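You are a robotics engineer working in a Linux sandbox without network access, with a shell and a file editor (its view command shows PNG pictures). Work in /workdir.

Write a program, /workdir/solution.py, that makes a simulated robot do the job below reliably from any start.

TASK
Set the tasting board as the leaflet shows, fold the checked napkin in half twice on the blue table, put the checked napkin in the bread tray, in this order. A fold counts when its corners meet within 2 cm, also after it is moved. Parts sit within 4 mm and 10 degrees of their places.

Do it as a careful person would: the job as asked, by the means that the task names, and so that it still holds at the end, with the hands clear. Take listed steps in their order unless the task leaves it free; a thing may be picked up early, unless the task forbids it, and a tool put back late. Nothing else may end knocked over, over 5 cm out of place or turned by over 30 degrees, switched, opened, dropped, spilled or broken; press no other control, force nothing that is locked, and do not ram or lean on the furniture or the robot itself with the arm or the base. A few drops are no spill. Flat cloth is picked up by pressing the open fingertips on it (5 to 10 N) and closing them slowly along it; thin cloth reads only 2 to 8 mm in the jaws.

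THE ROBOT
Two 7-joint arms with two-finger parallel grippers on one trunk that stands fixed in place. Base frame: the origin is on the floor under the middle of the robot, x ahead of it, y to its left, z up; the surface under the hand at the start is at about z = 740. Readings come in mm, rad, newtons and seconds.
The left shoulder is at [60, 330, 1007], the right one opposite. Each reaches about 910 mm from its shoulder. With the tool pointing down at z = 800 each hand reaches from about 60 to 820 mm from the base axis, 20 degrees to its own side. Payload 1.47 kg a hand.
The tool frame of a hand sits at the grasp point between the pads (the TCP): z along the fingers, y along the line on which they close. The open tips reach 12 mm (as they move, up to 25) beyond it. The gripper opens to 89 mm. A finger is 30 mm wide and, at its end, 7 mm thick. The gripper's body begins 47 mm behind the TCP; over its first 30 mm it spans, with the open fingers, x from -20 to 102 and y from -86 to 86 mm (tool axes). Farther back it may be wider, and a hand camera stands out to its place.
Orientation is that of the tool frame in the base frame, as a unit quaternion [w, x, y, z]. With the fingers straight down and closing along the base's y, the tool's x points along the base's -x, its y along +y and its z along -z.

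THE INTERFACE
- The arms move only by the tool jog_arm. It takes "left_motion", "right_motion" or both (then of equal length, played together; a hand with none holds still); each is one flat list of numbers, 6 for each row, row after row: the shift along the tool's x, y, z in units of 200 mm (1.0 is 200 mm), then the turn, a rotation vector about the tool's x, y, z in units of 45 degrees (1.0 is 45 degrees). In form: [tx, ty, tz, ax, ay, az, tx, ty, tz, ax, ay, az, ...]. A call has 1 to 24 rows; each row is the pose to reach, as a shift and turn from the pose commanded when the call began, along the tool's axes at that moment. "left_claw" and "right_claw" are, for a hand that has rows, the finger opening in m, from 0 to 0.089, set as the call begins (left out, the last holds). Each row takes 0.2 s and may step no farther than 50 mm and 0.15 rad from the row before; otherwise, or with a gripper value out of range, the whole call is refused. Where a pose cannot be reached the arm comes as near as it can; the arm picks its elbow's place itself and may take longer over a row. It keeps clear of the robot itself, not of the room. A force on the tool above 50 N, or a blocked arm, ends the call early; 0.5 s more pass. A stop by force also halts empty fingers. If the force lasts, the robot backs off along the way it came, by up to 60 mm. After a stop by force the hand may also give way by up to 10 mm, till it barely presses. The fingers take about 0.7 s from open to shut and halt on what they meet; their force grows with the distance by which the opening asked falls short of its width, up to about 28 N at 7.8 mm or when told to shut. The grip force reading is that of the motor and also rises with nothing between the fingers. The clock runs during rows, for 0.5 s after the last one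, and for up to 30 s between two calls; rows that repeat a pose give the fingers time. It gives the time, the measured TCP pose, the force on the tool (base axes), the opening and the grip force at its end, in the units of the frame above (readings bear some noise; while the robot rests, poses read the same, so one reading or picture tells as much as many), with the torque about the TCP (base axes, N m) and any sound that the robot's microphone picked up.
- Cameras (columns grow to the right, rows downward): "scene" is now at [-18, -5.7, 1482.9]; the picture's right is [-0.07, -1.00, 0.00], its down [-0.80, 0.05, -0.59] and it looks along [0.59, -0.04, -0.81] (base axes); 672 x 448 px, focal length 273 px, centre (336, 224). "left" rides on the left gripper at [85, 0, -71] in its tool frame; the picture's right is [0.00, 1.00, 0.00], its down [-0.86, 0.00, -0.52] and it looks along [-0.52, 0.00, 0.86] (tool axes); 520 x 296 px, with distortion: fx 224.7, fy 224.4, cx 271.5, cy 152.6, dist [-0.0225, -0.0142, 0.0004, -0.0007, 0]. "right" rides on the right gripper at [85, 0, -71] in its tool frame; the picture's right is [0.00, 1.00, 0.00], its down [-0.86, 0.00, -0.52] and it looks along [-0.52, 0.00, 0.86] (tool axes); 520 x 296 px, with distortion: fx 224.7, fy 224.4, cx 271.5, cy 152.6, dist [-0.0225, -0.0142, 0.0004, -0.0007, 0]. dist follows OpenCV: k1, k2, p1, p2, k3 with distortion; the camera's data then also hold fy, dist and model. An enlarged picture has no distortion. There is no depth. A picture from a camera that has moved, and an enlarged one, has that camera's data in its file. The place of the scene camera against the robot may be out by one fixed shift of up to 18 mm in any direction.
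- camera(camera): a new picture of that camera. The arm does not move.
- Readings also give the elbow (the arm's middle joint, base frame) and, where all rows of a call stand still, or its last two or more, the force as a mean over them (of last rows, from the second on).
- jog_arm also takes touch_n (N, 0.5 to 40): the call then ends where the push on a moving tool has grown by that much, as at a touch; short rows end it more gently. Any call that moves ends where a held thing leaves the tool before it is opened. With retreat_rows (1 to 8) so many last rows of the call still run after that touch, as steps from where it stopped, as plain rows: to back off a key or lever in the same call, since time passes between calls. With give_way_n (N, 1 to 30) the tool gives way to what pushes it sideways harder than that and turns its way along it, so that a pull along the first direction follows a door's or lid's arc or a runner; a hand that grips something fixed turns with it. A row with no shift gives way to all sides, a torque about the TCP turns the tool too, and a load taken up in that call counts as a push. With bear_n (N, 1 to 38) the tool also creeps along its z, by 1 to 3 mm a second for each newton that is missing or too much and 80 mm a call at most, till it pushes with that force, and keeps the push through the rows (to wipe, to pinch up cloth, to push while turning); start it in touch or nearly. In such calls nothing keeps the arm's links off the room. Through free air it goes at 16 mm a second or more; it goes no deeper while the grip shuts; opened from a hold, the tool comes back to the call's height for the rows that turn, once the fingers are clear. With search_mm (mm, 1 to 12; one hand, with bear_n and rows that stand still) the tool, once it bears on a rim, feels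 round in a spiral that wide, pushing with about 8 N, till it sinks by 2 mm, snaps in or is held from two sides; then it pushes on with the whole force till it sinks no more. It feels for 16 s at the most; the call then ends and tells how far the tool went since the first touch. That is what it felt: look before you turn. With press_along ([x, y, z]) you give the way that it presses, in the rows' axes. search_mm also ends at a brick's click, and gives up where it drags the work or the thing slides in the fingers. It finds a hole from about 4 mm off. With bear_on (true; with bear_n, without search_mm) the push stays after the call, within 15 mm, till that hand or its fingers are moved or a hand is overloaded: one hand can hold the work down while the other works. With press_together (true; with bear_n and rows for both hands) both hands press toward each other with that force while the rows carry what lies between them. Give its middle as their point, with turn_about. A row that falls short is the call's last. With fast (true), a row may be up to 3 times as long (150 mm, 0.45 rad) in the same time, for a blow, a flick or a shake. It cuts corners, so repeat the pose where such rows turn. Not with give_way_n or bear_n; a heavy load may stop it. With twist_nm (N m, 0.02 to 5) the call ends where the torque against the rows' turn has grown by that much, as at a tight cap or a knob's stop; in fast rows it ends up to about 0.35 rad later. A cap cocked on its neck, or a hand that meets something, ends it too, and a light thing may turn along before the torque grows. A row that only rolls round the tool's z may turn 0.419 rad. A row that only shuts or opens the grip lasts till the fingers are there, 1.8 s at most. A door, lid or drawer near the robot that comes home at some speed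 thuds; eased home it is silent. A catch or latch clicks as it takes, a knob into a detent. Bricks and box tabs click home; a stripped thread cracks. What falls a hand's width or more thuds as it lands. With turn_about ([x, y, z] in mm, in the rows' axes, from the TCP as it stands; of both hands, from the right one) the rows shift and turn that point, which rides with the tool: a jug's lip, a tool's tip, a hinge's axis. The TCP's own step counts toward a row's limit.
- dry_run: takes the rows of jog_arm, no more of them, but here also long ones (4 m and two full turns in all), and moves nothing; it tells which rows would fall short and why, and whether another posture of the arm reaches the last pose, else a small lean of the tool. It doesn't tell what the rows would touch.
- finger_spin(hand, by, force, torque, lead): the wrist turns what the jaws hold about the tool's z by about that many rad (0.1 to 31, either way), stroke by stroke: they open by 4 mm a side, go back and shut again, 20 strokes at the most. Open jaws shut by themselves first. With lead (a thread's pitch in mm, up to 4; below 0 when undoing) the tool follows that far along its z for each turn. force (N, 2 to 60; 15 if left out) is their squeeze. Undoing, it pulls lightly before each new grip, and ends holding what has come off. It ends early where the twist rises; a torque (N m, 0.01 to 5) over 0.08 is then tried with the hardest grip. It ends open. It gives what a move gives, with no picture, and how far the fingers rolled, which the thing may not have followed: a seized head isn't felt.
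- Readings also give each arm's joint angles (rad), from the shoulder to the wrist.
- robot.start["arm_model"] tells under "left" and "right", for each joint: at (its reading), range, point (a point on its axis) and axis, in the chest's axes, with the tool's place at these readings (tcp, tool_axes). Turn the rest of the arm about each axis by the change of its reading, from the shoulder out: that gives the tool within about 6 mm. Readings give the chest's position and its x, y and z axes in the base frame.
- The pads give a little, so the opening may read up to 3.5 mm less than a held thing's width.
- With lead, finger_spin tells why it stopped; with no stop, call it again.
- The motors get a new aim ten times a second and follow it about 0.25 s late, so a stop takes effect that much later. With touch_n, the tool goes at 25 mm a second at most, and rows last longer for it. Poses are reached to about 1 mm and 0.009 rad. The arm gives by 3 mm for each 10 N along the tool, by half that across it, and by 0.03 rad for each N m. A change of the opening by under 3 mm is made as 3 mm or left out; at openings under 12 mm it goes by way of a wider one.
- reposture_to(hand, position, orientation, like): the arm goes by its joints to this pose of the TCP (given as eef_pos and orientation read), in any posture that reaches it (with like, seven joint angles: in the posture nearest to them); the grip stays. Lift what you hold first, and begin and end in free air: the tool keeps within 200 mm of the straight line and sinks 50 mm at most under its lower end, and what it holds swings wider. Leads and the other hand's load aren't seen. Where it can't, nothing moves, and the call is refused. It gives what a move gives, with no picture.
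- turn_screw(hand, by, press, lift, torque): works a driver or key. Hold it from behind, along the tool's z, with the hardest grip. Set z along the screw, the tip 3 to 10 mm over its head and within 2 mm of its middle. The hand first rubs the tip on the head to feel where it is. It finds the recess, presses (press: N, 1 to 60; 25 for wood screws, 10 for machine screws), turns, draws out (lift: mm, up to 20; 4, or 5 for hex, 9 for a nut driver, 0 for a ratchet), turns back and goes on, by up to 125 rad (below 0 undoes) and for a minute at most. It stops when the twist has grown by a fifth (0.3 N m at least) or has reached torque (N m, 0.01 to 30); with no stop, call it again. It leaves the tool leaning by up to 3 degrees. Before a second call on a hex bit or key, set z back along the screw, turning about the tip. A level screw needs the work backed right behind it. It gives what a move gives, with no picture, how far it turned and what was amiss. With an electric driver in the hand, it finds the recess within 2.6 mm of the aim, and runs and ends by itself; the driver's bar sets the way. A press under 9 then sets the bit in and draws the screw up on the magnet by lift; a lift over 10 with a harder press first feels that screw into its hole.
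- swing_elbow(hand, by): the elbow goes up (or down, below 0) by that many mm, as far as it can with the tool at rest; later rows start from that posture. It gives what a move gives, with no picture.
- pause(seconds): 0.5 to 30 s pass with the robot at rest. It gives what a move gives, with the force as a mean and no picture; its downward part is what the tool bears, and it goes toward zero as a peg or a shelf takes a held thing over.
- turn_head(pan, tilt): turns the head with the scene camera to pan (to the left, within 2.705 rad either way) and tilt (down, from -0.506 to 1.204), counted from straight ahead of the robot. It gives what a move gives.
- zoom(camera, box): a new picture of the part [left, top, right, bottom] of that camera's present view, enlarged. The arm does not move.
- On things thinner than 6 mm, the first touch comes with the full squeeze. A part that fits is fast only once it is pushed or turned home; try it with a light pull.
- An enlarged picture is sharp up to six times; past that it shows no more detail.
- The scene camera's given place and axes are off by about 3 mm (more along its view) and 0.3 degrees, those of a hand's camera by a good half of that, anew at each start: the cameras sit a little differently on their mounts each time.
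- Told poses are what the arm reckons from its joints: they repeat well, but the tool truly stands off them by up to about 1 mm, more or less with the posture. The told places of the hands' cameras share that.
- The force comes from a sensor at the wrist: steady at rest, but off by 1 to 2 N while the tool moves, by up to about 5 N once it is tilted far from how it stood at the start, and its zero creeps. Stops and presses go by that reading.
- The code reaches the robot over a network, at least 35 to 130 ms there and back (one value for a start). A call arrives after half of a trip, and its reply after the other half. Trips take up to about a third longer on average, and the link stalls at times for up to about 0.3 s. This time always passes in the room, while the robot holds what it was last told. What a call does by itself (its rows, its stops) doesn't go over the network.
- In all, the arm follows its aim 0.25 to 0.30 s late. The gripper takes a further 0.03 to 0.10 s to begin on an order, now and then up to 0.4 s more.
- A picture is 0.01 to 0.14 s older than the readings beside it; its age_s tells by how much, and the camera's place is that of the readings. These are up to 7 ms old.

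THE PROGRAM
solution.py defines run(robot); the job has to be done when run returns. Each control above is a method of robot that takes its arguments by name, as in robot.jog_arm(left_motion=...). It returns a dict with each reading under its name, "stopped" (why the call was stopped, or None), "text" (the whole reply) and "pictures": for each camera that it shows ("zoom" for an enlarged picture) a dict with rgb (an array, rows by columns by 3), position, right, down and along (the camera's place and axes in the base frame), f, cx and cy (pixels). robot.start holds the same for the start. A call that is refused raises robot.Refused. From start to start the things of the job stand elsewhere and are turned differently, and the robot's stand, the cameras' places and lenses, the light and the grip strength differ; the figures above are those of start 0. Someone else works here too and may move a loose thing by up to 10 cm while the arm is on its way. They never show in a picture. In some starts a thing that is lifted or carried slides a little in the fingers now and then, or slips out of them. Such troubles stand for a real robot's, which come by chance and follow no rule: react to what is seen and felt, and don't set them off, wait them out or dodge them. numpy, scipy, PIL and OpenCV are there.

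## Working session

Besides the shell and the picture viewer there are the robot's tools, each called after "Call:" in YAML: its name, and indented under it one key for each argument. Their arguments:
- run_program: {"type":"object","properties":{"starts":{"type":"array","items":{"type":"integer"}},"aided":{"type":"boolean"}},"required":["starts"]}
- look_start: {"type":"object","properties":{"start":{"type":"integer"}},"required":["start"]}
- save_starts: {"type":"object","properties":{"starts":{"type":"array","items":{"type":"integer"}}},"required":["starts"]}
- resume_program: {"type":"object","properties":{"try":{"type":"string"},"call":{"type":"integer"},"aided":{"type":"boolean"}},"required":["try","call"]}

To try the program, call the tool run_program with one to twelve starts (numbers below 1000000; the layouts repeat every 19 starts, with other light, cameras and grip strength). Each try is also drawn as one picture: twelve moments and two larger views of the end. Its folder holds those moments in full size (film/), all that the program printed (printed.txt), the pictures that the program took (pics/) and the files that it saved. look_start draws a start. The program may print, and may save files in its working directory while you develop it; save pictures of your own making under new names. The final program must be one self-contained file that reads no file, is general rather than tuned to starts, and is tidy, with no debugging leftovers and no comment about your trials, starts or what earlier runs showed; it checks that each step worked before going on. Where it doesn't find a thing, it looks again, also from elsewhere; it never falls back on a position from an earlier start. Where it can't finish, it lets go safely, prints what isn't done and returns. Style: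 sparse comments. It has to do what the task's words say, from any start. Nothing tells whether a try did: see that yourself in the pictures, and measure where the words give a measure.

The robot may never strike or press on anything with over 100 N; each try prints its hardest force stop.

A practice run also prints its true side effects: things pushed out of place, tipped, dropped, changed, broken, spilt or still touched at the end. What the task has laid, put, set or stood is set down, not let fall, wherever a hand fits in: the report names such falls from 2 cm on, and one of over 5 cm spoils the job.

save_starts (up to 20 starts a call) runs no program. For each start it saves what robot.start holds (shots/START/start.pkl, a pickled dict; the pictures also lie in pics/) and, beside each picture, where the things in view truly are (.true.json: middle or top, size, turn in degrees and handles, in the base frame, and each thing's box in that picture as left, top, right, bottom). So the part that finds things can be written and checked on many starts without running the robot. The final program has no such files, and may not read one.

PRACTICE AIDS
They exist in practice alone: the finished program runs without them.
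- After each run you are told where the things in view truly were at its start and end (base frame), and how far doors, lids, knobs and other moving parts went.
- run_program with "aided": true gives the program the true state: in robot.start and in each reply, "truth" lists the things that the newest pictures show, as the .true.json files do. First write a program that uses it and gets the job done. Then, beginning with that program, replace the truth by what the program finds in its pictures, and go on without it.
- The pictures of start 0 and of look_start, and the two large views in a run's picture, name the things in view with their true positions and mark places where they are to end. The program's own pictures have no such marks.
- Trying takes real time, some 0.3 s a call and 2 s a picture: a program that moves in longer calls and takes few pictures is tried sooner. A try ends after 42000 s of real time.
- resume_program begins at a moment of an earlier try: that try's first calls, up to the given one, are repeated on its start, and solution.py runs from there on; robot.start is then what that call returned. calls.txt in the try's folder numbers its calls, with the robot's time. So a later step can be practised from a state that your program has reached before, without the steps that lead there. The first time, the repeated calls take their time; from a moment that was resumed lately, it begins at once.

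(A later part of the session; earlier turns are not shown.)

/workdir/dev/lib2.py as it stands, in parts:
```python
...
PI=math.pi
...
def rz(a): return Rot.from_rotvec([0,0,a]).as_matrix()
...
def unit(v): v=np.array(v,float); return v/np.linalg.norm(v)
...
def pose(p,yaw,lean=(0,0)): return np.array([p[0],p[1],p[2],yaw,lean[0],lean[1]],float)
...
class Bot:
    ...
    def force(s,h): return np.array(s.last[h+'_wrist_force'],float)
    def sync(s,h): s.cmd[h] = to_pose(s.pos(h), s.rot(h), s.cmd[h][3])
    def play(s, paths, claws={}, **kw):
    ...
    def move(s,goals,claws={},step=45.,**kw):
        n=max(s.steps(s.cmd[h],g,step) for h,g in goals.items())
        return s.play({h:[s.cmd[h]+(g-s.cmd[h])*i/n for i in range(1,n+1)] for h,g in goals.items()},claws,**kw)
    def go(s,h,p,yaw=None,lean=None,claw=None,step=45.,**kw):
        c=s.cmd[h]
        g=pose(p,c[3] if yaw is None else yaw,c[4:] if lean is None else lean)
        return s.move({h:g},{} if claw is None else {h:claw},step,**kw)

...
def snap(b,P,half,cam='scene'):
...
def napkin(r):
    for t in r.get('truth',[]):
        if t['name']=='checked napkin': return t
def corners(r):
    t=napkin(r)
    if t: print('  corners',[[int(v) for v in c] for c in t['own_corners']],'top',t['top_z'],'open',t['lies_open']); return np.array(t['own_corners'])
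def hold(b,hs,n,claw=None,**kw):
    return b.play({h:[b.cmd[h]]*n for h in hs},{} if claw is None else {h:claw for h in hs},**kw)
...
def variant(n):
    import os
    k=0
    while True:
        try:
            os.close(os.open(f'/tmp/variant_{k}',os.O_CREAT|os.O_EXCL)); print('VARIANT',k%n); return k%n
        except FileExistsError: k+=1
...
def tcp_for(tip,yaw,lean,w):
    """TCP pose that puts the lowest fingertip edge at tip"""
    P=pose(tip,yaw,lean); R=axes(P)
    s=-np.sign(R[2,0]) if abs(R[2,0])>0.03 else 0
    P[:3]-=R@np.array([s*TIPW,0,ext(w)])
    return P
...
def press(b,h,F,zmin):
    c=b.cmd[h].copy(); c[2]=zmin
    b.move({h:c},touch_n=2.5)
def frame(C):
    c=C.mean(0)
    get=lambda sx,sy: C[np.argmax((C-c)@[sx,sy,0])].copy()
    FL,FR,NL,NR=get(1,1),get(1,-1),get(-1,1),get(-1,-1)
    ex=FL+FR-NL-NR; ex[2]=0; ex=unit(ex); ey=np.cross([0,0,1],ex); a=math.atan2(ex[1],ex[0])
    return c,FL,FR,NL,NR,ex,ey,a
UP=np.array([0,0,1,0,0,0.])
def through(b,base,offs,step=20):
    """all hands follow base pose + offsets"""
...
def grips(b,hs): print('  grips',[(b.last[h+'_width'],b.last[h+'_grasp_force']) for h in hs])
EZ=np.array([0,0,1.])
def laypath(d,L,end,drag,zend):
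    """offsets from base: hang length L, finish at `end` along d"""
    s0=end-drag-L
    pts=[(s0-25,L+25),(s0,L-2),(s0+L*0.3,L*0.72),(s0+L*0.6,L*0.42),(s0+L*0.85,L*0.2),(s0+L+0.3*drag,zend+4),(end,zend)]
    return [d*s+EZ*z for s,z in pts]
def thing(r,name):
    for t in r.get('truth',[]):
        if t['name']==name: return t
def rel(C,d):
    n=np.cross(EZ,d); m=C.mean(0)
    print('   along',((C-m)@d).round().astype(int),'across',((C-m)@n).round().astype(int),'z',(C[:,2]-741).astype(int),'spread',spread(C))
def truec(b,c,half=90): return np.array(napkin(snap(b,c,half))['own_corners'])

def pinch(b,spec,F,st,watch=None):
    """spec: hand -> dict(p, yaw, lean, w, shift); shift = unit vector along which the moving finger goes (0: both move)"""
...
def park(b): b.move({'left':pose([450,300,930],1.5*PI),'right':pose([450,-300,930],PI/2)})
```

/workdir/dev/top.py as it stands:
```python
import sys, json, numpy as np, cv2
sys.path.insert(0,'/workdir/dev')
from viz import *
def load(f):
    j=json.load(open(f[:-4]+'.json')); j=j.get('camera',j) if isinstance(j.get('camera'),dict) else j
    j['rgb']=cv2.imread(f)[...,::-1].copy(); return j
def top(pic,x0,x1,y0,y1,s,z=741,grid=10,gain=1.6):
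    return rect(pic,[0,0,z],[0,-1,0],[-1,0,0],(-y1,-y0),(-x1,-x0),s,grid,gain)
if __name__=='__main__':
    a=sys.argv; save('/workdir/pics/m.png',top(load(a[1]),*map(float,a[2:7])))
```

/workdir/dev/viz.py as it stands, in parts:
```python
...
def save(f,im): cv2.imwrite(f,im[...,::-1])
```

View /workdir/pics/m.png

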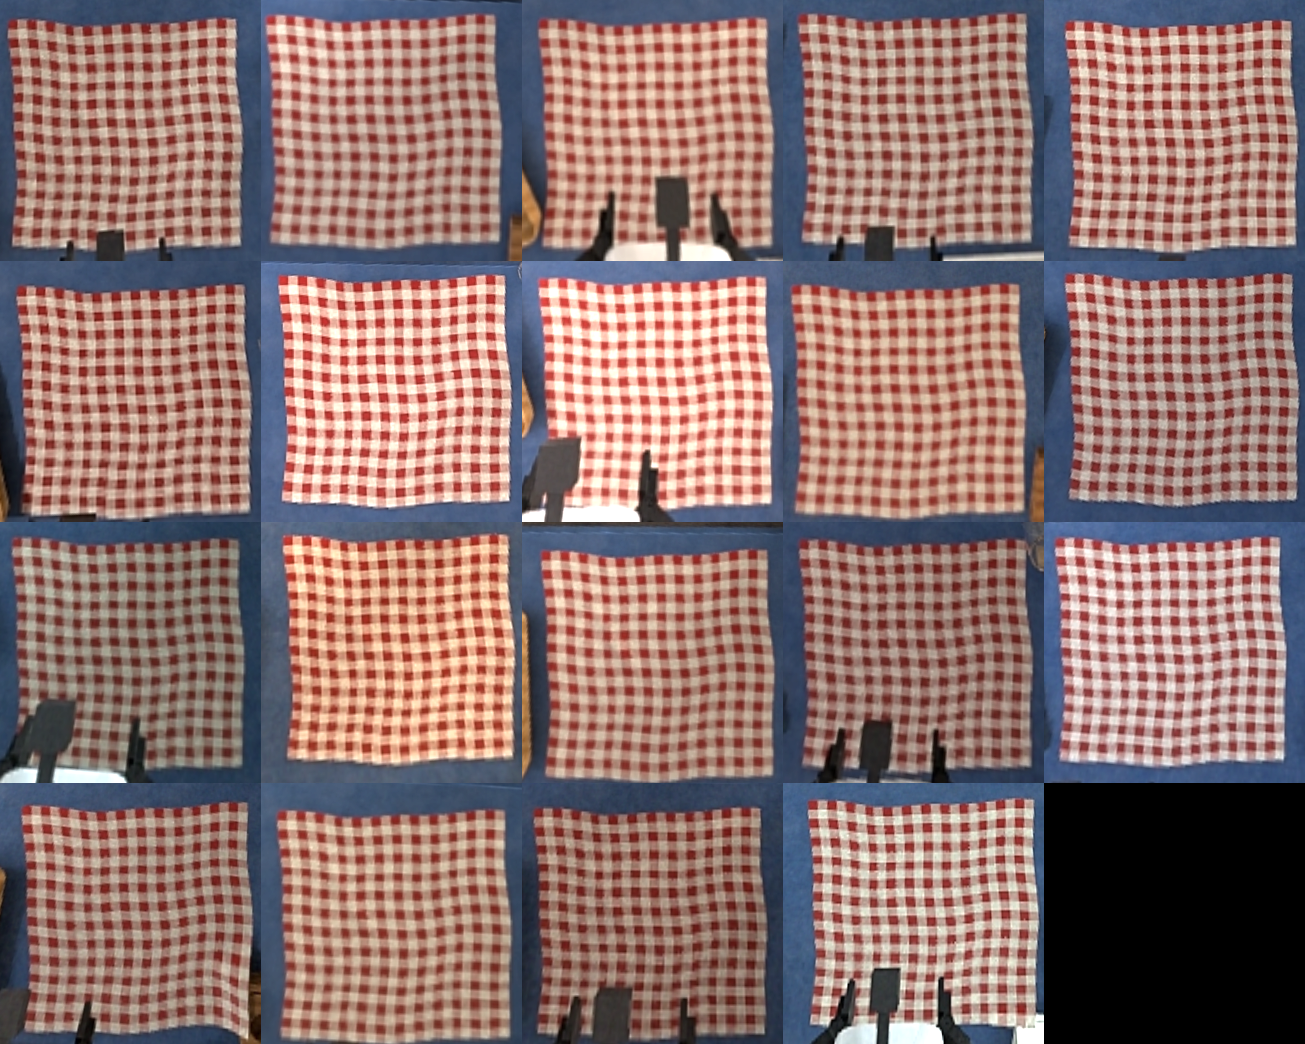

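```bash
cd /workdir
cat > /tmp/a.py <<'E'
import sys; sys.path.insert(0,'/workdir/dev')
from top import *
a=top(load('/workdir/runs/017_start0/pics/021_zoom.png'),310,720,-120,120,1.9)
b=top(load('/workdir/runs/017_start0/pics/067_zoom.png'),400,700,-120,120,1.9) 
import glob; print(sorted(glob.glob('/workdir/runs/017_start19/pics/*zoom.png')))
b=top(load('/workdir/runs/017_start0/pics/067_zoom.png'),310,720,-120,120,1.9)
c=top(load(sorted(glob.glob('/workdir/runs/017_start19/pics/*zoom.png'))[3]),310,720,-120,120,1.9)
b=top(load(sorted(glob.glob('/workdir/runs/017_start0/pics/*zoom.png'))[3]),310,720,-120,120,1.9)
save('/workdir/pics/m.png',np.hstack([a,b,c]))
E
python3 /tmp/a.py
```

```text
['/workdir/runs/017_start19/pics/021_zoom.png', '/workdir/runs/017_start19/pics/042_zoom.png', '/workdir/runs/017_start19/pics/047_zoom.png', '/workdir/runs/017_start19/pics/052_zoom.png', '/workdir/runs/017_start19/pics/069_zoom.png', '/workdir/runs/017_start19/pics/072_zoom.png', '/workdir/runs/017_start19/pics/076_zoom.png', '/workdir/runs/017_start19/pics/081_zoom.png']
```

View /workdir/pics/m.png

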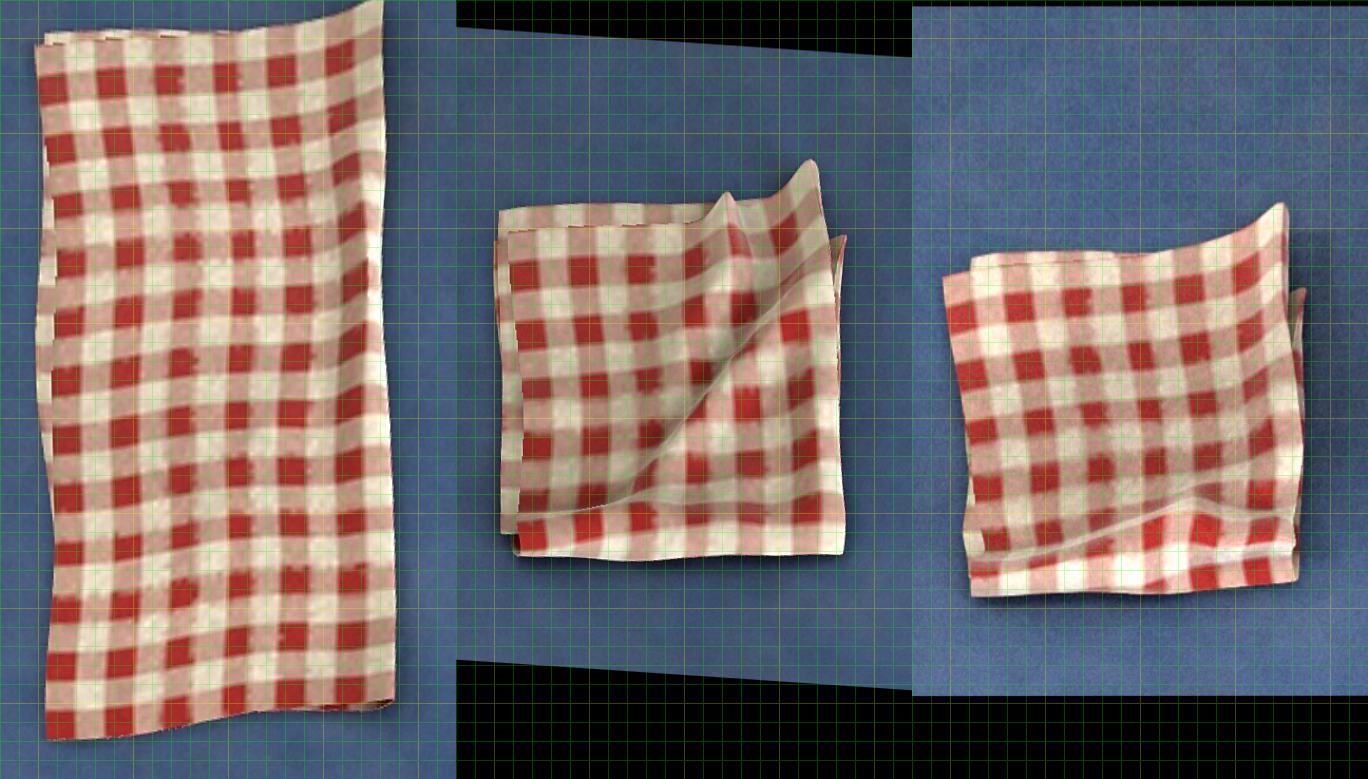

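```bash
cd /workdir && cat dev/lib2.py > solution.py; cat >> solution.py <<'E'
def run(robot):
    b=Bot(robot); v=variant(4); ez=EZ
    C=np.array(napkin(robot.start)['own_corners'])
    c,FL,FR,NL,NR,ex,ey,a=frame(C)
    if v<3:
        sh=[4,8,0][v]
        b.move({'left':pose([560,200,950],PI),'right':pose([360,-200,950],PI)})
        F,N=(FL+FR)/2-ex*14+ey*sh,(NL+NR)/2+ex*30+ey*sh
        base=pinch(b,{'left':dict(p=F,yaw=PI+a,lean=ex[:2]*0.3,w=40,shift=(0,0)),'right':dict(p=N,yaw=PI+a,lean=(0,0),w=40,shift=(0,0))},7,40)
        through(b,base,[ez*195]); grips(b,base); rel(truec(b,c+ez*100,100),ex)
        P=laypath(-ey,170,85,60,10)
        if v==2: P=[np.r_[p-ez*4*(i>4),0,ey[:2]*0.6*min(1,i/4)] for i,p in enumerate(P)]
        through(b,base,P)
        hold(b,list(base),3,claw=30)
        through(b,base,[np.r_[ez*100-ey*115,0,ey[:2]*0.3*(v==2)]])
    else:
        L,R=(FL+NL)/2,(FR+NR)/2
        b.move({'left':pose([500,200,950],1.5*PI),'right':pose([500,-200,950],1.5*PI)})
        spec={'left':dict(p=L-ey*26,yaw=1.5*PI+a,lean=(0,0),w=40,shift=(0,0)),'right':dict(p=R+ey*20,yaw=1.5*PI+a,lean=(0,0),w=40,shift=(0,0))}
        base=pinch(b,spec,7,40)
        through(b,base,[ez*195]); grips(b,base); rel(truec(b,c+ez*100,100),ey)
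        m=(base['left'][:3]+base['right'][:3])/2; path={h:[] for h in base}
        for k in range(1,15):
            t=-PI/2*k/14
            for h in base:
                g=base[h].copy(); g[:3]=m+rz(t)@(g[:3]-m)+ez*195+np.array([-20,150,0])*k/14; g[3]+=t; path[h].append(g)
        b.play(path)
        base={h:path[h][-1]-np.r_[0,150,195,0,0,0] for h in base}
        through(b,base,laypath(-ey,170,85,60,10))
        hold(b,list(base),3,claw=30)
        through(b,base,[ez*100-ey*115])
    b.move({'left':pose([450,300,950],1.5*PI),'right':pose([450,-300,950],PI/2)})
    C2=corners(snap(b,c,100)); rel(C2,ex)
E
rm -f /tmp/variant_*
```

```text
(no output)
```

Call:
run_program:
  starts: [0,19,38,57]
  aided: true

```text
start 0: the program ran to its end; ended at 38 s after 20 calls; force stops 0; side effects: none; picture: runs/020_start0/film.png
truly, at the start (base frame, mm): beer tasting board middle [652.0, -414.0, 751.0], turned -76.0 degrees; tasting glass middle [509.0, -237.0, 784.0], turned 14.0 degrees; wheat beer card middle [370.0, -408.0, 770.0], turned -90.0 degrees; tasting glass middle [485.0, -345.0, 784.0], turned -122.0 degrees; pale beer card middle [370.0, -275.0, 770.0], turned -90.0 degrees; tasting glass middle [328.0, -417.0, 784.0], turned -3.0 degrees; amber beer card middle [370.0, -474.0, 770.0], turned -90.0 degrees; tasting glass middle [508.0, -478.0, 784.0], turned 24.0 degrees; hoppy beer card middle [370.0, -342.0, 770.0], turned -90.0 degrees; checked napkin middle [516.0, 5.0, 740.0], its own corners [[325.0, 186.0, 741.0], [338.0, -176.0, 741.0], [698.0, -170.0, 741.0], [685.0, 193.0, 741.0]], 100% lying open; blue table top [645.0, -30.0, 740.0], turned -90.0 degrees; bread tray top [602.0, 366.0, 745.0], turned -98.0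 degrees; leaflet middle [867.0, -378.0, 873.0], turned -86.0 degrees
truly, at the end (base frame, mm): beer tasting board middle [652.0, -414.0, 751.0], turned -76.0 degrees; tasting glass middle [509.0, -237.0, 784.0], turned 14.0 degrees; wheat beer card middle [370.0, -408.0, 770.0], turned -90.0 degrees; tasting glass middle [485.0, -345.0, 784.0], turned -122.0 degrees; pale beer card middle [370.0, -275.0, 770.0], turned -90.0 degrees; tasting glass middle [328.0, -417.0, 784.0], turned -3.0 degrees; amber beer card middle [370.0, -474.0, 770.0], turned -90.0 degrees; tasting glass middle [508.0, -478.0, 784.0], turned 24.0 degrees; hoppy beer card middle [370.0, -342.0, 770.0], turned -90.0 degrees; checked napkin middle [492.0, -6.0, 741.0], its own corners [[679.0, 90.0, 742.0], [316.0, 76.0, 742.0], [305.0, 68.0, 741.0], [668.0, 82.0, 741.0]], 53% lying open; blue table top [645.0, -30.0, 740.0], turned -90.0 degrees; bread tray top [602.0, 366.0, 745.0], turned -98.0 degrees; bread tray middle [602.0, 366.0, 755.0], turned -98.0 degrees; leaflet middle [867.0, -378.0, 873.0], turned -86.0 degrees
VARIANT 3
pinch [(2.0, 11.2), (2.0, 28.4)] [[8, 6], [9, 6]]
  grips [(2.0, 11.1), (2.0, 27.9)]
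   along [ 186 -177 -185  175] across [ 6  2 -1 -7] z [33 30 33 33] spread 371
SHORT left [ 652. -104.  866.] [651.3 -85.  814.3] [0.578, 1.295, 0.15, 0.433, -0.143, 1.419, 0.663]
SHORT right [ 335. -116.  866.] [ 334.7 -103.8  829.5] [-0.279, -0.236, 0.998, 2.623, 0.305, 0.672, 0.447]
  corners [[679, 90, 742], [316, 76, 742], [305, 68, 741], [668, 82, 741]] top 755.0 open 0.53
   along [ 187 -176 -187  176] across [ 8  0 -8  0] z [1 1 0 0] spread 375

start 19: the program ran to its end; ended at 34 s after 19 calls; force stops 0; side effects: none; picture: runs/020_start19/film.png
truly, at the start (base frame, mm): beer tasting board middle [652.0, -414.0, 751.0], turned -76.0 degrees; tasting glass middle [509.0, -237.0, 784.0], turned 14.0 degrees; wheat beer card middle [370.0, -408.0, 770.0], turned -90.0 degrees; tasting glass middle [485.0, -345.0, 784.0], turned -122.0 degrees; pale beer card middle [370.0, -275.0, 770.0], turned -90.0 degrees; tasting glass middle [328.0, -417.0, 784.0], turned -3.0 degrees; amber beer card middle [370.0, -474.0, 770.0], turned -90.0 degrees; tasting glass middle [508.0, -478.0, 784.0], turned 24.0 degrees; hoppy beer card middle [370.0, -342.0, 770.0], turned -90.0 degrees; checked napkin middle [516.0, 5.0, 740.0], its own corners [[325.0, 186.0, 741.0], [338.0, -176.0, 741.0], [698.0, -170.0, 741.0], [685.0, 193.0, 741.0]], 100% lying open; blue table top [645.0, -30.0, 740.0], turned -90.0 degrees; bread tray top [602.0, 366.0, 745.0], turned -98.0 degrees; leaflet middle [867.0, -378.0, 873.0], turned -86.0 degrees
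truly, at the end (base frame, mm): beer tasting board middle [652.0, -414.0, 751.0], turned -76.0 degrees; tasting glass middle [509.0, -237.0, 784.0], turned 14.0 degrees; wheat beer card middle [370.0, -408.0, 770.0], turned -90.0 degrees; tasting glass middle [485.0, -345.0, 784.0], turned -122.0 degrees; pale beer card middle [370.0, -275.0, 770.0], turned -90.0 degrees; tasting glass middle [328.0, -417.0, 784.0], turned -3.0 degrees; amber beer card middle [370.0, -474.0, 770.0], turned -90.0 degrees; tasting glass middle [508.0, -478.0, 784.0], turned 24.0 degrees; hoppy beer card middle [370.0, -342.0, 770.0], turned -90.0 degrees; checked napkin middle [512.0, 65.0, 741.0], its own corners [[317.0, 139.0, 742.0], [326.0, 136.0, 741.0], [685.0, 163.0, 741.0], [677.0, 167.0, 742.0]], 53% lying open; blue table top [645.0, -30.0, 740.0], turned -90.0 degrees; bread tray top [602.0, 366.0, 745.0], turned -98.0 degrees; bread tray middle [602.0, 366.0, 755.0], turned -98.0 degrees; leaflet middle [867.0, -378.0, 873.0], turned -86.0 degrees
VARIANT 2
pinch [(1.9, 27.0), (1.9, 26.6)] [[7, 7], [9, 6]]
  grips [(1.9, 27.3), (1.9, 26.9)]
   along [-184 -176  183  176] across [ 5  1 -4 -2] z [29 30 29 29] spread 367
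SHORT left [678. -17. 786.] [ 6.772e+02 -3.000e-01  7.970e+02] [0.717, 1.431, -0.066, 0.34, -0.585, 1.566, 0.784]
SHORT right [362. -23. 784.] [361.1  -9.1 791.4] [-0.667, 0.62, 1.161, 2.637, -0.428, 0.005, 0.763]
SHORT left [679. -74. 774.] [676.5  -1.1 795.4] [0.717, 1.442, -0.065, 0.325, -0.588, 1.569, 0.784]
SHORT right [363. -79. 772.] [362.8 -36.7 776.3] [-0.731, 0.653, 1.121, 2.676, -0.466, -0.016, 0.693]
SHORT left [ 680. -104.  868.] [675.6  -8.4 801.7] [0.731, 1.389, -0.122, 0.396, -0.51, 1.532, 0.787]
SHORT right [ 364. -109.  866.] [362.9 -47.4 788.8] [-0.84, 0.609, 1.232, 2.688, -0.459, 0.068, 0.716]
  corners [[317, 139, 742], [326, 136, 741], [685, 163, 741], [677, 167, 742]] top 753.0 open 0.53
   along [-184 -175  184  176] across [ -9 -12   8  13] z [1 0 0 1] spread 369

start 38: the program ran to its end; ended at 36 s after 19 calls; force stops 0; side effects: none; picture: runs/020_start38/film.png
truly, at the start (base frame, mm): beer tasting board middle [652.0, -415.0, 751.0], turned -76.0 degrees; tasting glass middle [509.0, -237.0, 784.0], turned 14.0 degrees; wheat beer card middle [370.0, -408.0, 770.0], turned -90.0 degrees; tasting glass middle [485.0, -345.0, 784.0], turned -122.0 degrees; pale beer card middle [370.0, -276.0, 770.0], turned -90.0 degrees; tasting glass middle [328.0, -417.0, 784.0], turned -3.0 degrees; amber beer card middle [370.0, -474.0, 770.0], turned -90.0 degrees; tasting glass middle [508.0, -478.0, 784.0], turned 24.0 degrees; hoppy beer card middle [370.0, -342.0, 770.0], turned -90.0 degrees; checked napkin middle [516.0, 5.0, 740.0], its own corners [[325.0, 186.0, 741.0], [338.0, -176.0, 741.0], [698.0, -171.0, 741.0], [685.0, 193.0, 741.0]], 100% lying open; blue table top [645.0, -30.0, 740.0], turned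 -90.0 degrees; bread tray top [602.0, 366.0, 745.0], turned -98.0 degrees
truly, at the end (base frame, mm): beer tasting board middle [652.0, -415.0, 751.0], turned -76.0 degrees; tasting glass middle [509.0, -237.0, 784.0], turned 14.0 degrees; wheat beer card middle [370.0, -408.0, 770.0], turned -90.0 degrees; tasting glass middle [485.0, -345.0, 784.0], turned -122.0 degrees; pale beer card middle [370.0, -276.0, 770.0], turned -90.0 degrees; tasting glass middle [328.0, -417.0, 784.0], turned -3.0 degrees; amber beer card middle [370.0, -474.0, 770.0], turned -90.0 degrees; tasting glass middle [508.0, -478.0, 784.0], turned 24.0 degrees; hoppy beer card middle [370.0, -342.0, 770.0], turned -90.0 degrees; checked napkin middle [519.0, 1.0, 741.0], its own corners [[329.0, 90.0, 743.0], [339.0, 86.0, 741.0], [699.0, 83.0, 741.0], [689.0, 91.0, 742.0]], 53% lying open; blue table top [645.0, -30.0, 740.0], turned -90.0 degrees; bread tray top [602.0, 366.0, 745.0], turned -98.0 degrees; bread tray middle [602.0, 366.0, 755.0], turned -98.0 degrees; leaflet middle [866.0, -378.0, 873.0], turned -86.0 degrees
VARIANT 0
pinch [(2.0, 28.2), (2.0, 27.4)] [[7, 6], [8, 6]]
  grips [(2.0, 27.9), (2.0, 27.7)]
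   along [-185 -175  184  176] across [ 4  2 -8  2] z [30 30 32 29] spread 369
  corners [[329, 90, 743], [339, 86, 741], [699, 83, 741], [689, 91, 742]] top 754.0 open 0.53
   along [-185 -175  185  175] across [ 6  1 -8  1] z [2 0 0 1] spread 370

start 57: the program ran to its end; ended at 38 s after 19 calls; force stops 0; side effects: none; picture: runs/020_start57/film.png
truly, at the start (base frame, mm): beer tasting board middle [652.0, -414.0, 751.0], turned -76.0 degrees; tasting glass middle [509.0, -237.0, 784.0], turned 14.0 degrees; wheat beer card middle [370.0, -408.0, 770.0], turned -90.0 degrees; tasting glass middle [485.0, -345.0, 784.0], turned -122.0 degrees; pale beer card middle [370.0, -275.0, 770.0], turned -90.0 degrees; tasting glass middle [328.0, -417.0, 784.0], turned -3.0 degrees; amber beer card middle [370.0, -474.0, 770.0], turned -90.0 degrees; tasting glass middle [508.0, -478.0, 784.0], turned 24.0 degrees; hoppy beer card middle [370.0, -342.0, 770.0], turned -90.0 degrees; checked napkin middle [516.0, 5.0, 740.0], its own corners [[325.0, 186.0, 741.0], [338.0, -176.0, 741.0], [698.0, -170.0, 741.0], [685.0, 193.0, 741.0]], 100% lying open; blue table top [645.0, -30.0, 740.0], turned -90.0 degrees; bread tray top [602.0, 366.0, 745.0], turned -98.0 degrees
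truly, at the end (base frame, mm): beer tasting board middle [652.0, -414.0, 751.0], turned -76.0 degrees; tasting glass middle [509.0, -237.0, 784.0], turned 14.0 degrees; wheat beer card middle [370.0, -408.0, 770.0], turned -90.0 degrees; tasting glass middle [485.0, -345.0, 784.0], turned -122.0 degrees; pale beer card middle [370.0, -275.0, 770.0], turned -90.0 degrees; tasting glass middle [328.0, -417.0, 784.0], turned -3.0 degrees; amber beer card middle [370.0, -474.0, 770.0], turned -90.0 degrees; tasting glass middle [508.0, -478.0, 784.0], turned 24.0 degrees; hoppy beer card middle [370.0, -342.0, 770.0], turned -90.0 degrees; checked napkin middle [519.0, 14.0, 742.0], its own corners [[343.0, 114.0, 742.0], [336.0, 105.0, 741.0], [696.0, 103.0, 741.0], [702.0, 79.0, 742.0]], 53% lying open; blue table top [645.0, -30.0, 740.0], turned -90.0 degrees; bread tray top [602.0, 366.0, 745.0], turned -98.0 degrees; bread tray middle [602.0, 366.0, 755.0], turned -98.0 degrees; leaflet middle [867.0, -378.0, 873.0], turned -86.0 degrees
VARIANT 1
pinch [(4.1, 4.3), (0.9, 25.4)] [[7, 7], [10, 5]]
  grips [(1.7, 25.8), (0.3, 26.0)]
   along [-176 -179  174  181] across [  4 -13  -5  13] z [10 17 20 52] spread 363
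  corners [[343, 114, 742], [336, 105, 741], [696, 103, 741], [702, 79, 742]] top 762.0 open 0.53
   along [-176 -183  177  182] across [ 17   8   0 -25] z [1 0 0 1] spread 367
```

```bash
cd /workdir && cat > dev/tops.py <<'E'
import sys,glob; sys.path.insert(0,'/workdir/dev')
from top import *
x0,x1,y0,y1,s=map(float,sys.argv[1:6]); ims=[]
for a in sys.argv[6:]:
    d,_,k=a.partition(':'); f=sorted(glob.glob(f'/workdir/runs/{d}/pics/*zoom.png'))[int(k or -1)]
    im=top(load(f),x0,x1,y0,y1,s); cv2.putText(im,a,(3,14),0,0.5,(255,255,0),1); ims.append(im)
save('/workdir/pics/m.png',np.hstack(ims))
E
python3 dev/tops.py 290 730 -120 120 1.45 020_start0 020_start19 020_start38 020_start57
```

```text
(no output)
```

View /workdir/pics/m.png

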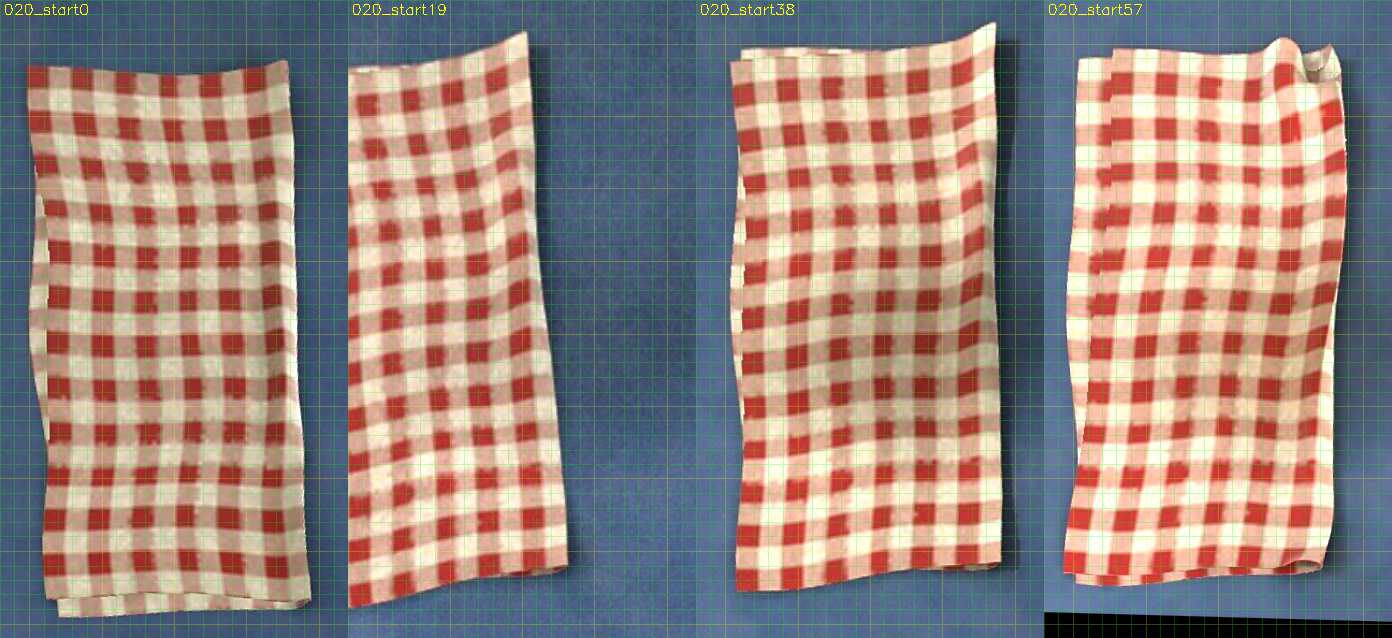

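```bash
cd /workdir
cat dev/lib2.py > solution.py; cat >> solution.py <<'E'
def run(robot):
    b=Bot(robot); ez=EZ; h='left'; c=np.array([514,0,741.])
    b.scene=robot.camera(camera='scene')['pictures']['scene']
    def meas():
        C=truec(b,c,100); return np.array([np.linalg.norm(C[0]-C[3]),np.linalg.norm(C[1]-C[2])]),C
    for name,w,F,y,ln,st in [('edge',40,7,88,0.12,40),('edge lean',40,7,86,0.3,40),('base',40,7,57,0,40),('F20',40,20,57,0,40),('F35',40,35,57,0,40),('F3',40,3,57,0,40),('slow',40,7,57,0,4),('lean',40,7,57,0.3,40),('lean20',40,20,57,0.3,40)]:
        G=tcp_for(np.array([514,y,741.]),1.5*PI,(0,-ln),w)
        b.move({h:G+UP*50},{h:w}); b.move({h:G+UP*16})
        m0,C0=meas()
        press(b,h,F,G[2]-12); hold(b,[h],4,bear_n=F)
        for ww in list(range(w-st,11,-st))+[0]: hold(b,[h],1,claw=ww,bear_n=F)
        hold(b,[h],1)
        m1,C=meas(); wd=b.last['left_width']
        hold(b,[h],3,claw=w,bear_n=F)
        b.move({h:b.cmd[h]+UP*20}); b.sync(h)
        m2,C2=meas()
        print(name,'gather top/bottom',(m0-m1).round(),'width',wd,'after',m2.round(),C2[:,1])
E
```

```text
(no output)
```

Call:
resume_program:
  try: "017_start0"
  call: 16
  aided: true

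```text
start 0: the program ran to its end; ended at 162 s after 107 calls; force stops 0; side effects: bread napkin is still touched; picture: runs/021_start0/film.png
truly, at the start (base frame, mm): beer tasting board middle [652.0, -414.0, 751.0], turned -76.0 degrees; tasting glass middle [509.0, -237.0, 784.0], turned 14.0 degrees; wheat beer card middle [370.0, -408.0, 770.0], turned -90.0 degrees; tasting glass middle [485.0, -345.0, 784.0], turned -122.0 degrees; pale beer card middle [370.0, -275.0, 770.0], turned -90.0 degrees; tasting glass middle [328.0, -417.0, 784.0], turned -3.0 degrees; amber beer card middle [370.0, -474.0, 770.0], turned -90.0 degrees; tasting glass middle [508.0, -478.0, 784.0], turned 24.0 degrees; hoppy beer card middle [370.0, -342.0, 770.0], turned -90.0 degrees; checked napkin middle [516.0, 5.0, 740.0], its own corners [[325.0, 186.0, 741.0], [338.0, -176.0, 741.0], [698.0, -170.0, 741.0], [685.0, 193.0, 741.0]], 100% lying open; blue table top [645.0, -30.0, 740.0], turned -90.0 degrees; bread tray top [602.0, 366.0, 745.0], turned -98.0 degrees; leaflet middle [867.0, -378.0, 873.0], turned -86.0 degrees
truly, at the end (base frame, mm): beer tasting board middle [652.0, -414.0, 751.0], turned -76.0 degrees; tasting glass middle [509.0, -237.0, 784.0], turned 14.0 degrees; wheat beer card middle [370.0, -408.0, 770.0], turned -90.0 degrees; tasting glass middle [485.0, -345.0, 784.0], turned -122.0 degrees; pale beer card middle [370.0, -275.0, 770.0], turned -90.0 degrees; tasting glass middle [328.0, -417.0, 784.0], turned -3.0 degrees; amber beer card middle [370.0, -474.0, 770.0], turned -90.0 degrees; tasting glass middle [508.0, -478.0, 784.0], turned 24.0 degrees; hoppy beer card middle [370.0, -342.0, 770.0],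 turned -90.0 degrees; checked napkin middle [529.0, 11.0, 744.0], its own corners [[407.0, 122.0, 741.0], [366.0, 84.0, 741.0], [674.0, 118.0, 741.0], [616.0, 130.0, 741.0]], 48% lying open; blue table top [645.0, -30.0, 740.0], turned -90.0 degrees; bread tray top [602.0, 366.0, 745.0], turned -98.0 degrees; bread tray middle [602.0, 366.0, 755.0], turned -98.0 degrees; leaflet middle [867.0, -378.0, 873.0], turned -86.0 degrees
edge gather top/bottom [40. 33.] width 2.5 after [344. 349.] [ 91.  84.  97. 101.]
edge lean gather top/bottom [30. 25.] width 2.5 after [329. 338.] [105.  90. 101. 104.]
base gather top/bottom [42. 27.] width 3.2 after [327. 347.] [108.  90.  94. 102.]
F20 gather top/bottom [43. 37.] width 6.5 after [321. 344.] [107.  89.  96. 105.]
F35 gather top/bottom [58. 41.] width 37.2 after [268. 307.] [121.  99. 111. 120.]
F3 gather top/bottom [50. 21.] width 3.2 after [273. 336.] [118.  87. 108. 123.]
slow gather top/bottom [52. 30.] width 3.5 after [268. 346.] [118.  80. 106. 123.]
lean gather top/bottom [61. 39.] width 2.8 after [238. 334.] [120.  82. 109. 127.]
lean20 gather top/bottom [39. 31.] width 11.2 after [209. 310.] [122.  84. 118. 130.]
```

```bash
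cd /workdir
cat dev/lib2.py > solution.py; cat >> solution.py <<'E'
def run(robot):
    b=Bot(robot); v=variant(4); ez=EZ
    tray=thing(robot.start,'bread tray')
    C=np.array(napkin(robot.start)['own_corners'])
    c,FL,FR,NL,NR,ex,ey,a=frame(C)
    w2,F2,ln,sg=[(40,8,.12,-1),(48,10,.12,-1),(40,8,.12,1),(36,10,.2,-1)][v]
    b.move({'left':pose([560,200,950],PI),'right':pose([360,-200,950],PI)})
    F,N=(FL+FR)/2-ex*14,(NL+NR)/2+ex*26
    base=pinch(b,{'left':dict(p=F,yaw=PI+a,lean=ex[:2]*0.3,w=40,shift=(0,0)),'right':dict(p=N,yaw=PI+a,lean=(0,0),w=40,shift=(0,0))},7,40)
    through(b,base,[ez*195]+laypath(-ey,170,85,60,10))
    hold(b,list(base),3,claw=30)
    through(b,base,[ez*100-ey*85])
    park(b)
    C2=corners(snap(b,c,100))
    o=np.argsort(C2@ex); n=C2[o[:2]].mean(0); f=C2[o[2:]].mean(0); ex=unit((f-n)*[1,1,0]); ey=np.cross(ez,ex); a=math.atan2(ex[1],ex[0])
    m=(n+f)/2; m[2]=741
    base=pinch(b,{'left':dict(p=m+ey*3,yaw=1.5*PI+a,lean=-ey[:2]*ln,w=w2,shift=(0,0)),'right':dict(p=m-ey*168,yaw=PI/2+a,lean=ey[:2]*ln,w=w2,shift=(0,0))},F2,50)
    through(b,base,[ez*195]); rel(truec(b,c+ez*120,60),ex); grips(b,base); print(b.force('left'),b.force('right'))
    d=ex*sg
    through(b,base,laypath(d,168,70,60,10))
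    hold(b,list(base),3,claw=30)
    through(b,base,[ez*100+d*70])
    park(b)
    C3=truec(b,c,60); rel(C3,d)
    s=C3.mean(0)+d*176-ey*88; h='left'
    base=pinch(b,{h:dict(p=s+d*(14-36)/2,yaw=1.5*PI+a,lean=-d[:2]*0.04,w=50,shift=-d)},8,8)
    rel(truec(b,c,60),d)
    through(b,base,[ez*190]); rel(truec(b,c+ez*120,60),d); grips(b,base)
    T=np.array(tray['top']); ty=math.radians((tray['yaw']+45)%90-45); d=rz(ty)[:,0]*sg
    base={h:tcp_for(T+ez*1,1.5*PI+ty,(0,0),0)}
    through(b,base,laypath(d,140,62,40,12))
    hold(b,[h],3,claw=30)
    through(b,base,[ez*120+d*62])
    b.go(h,[450,100,1000])
    rel(truec(b,T,60),d)
E
rm -f /tmp/variant_*
```

```text
(no output)
```

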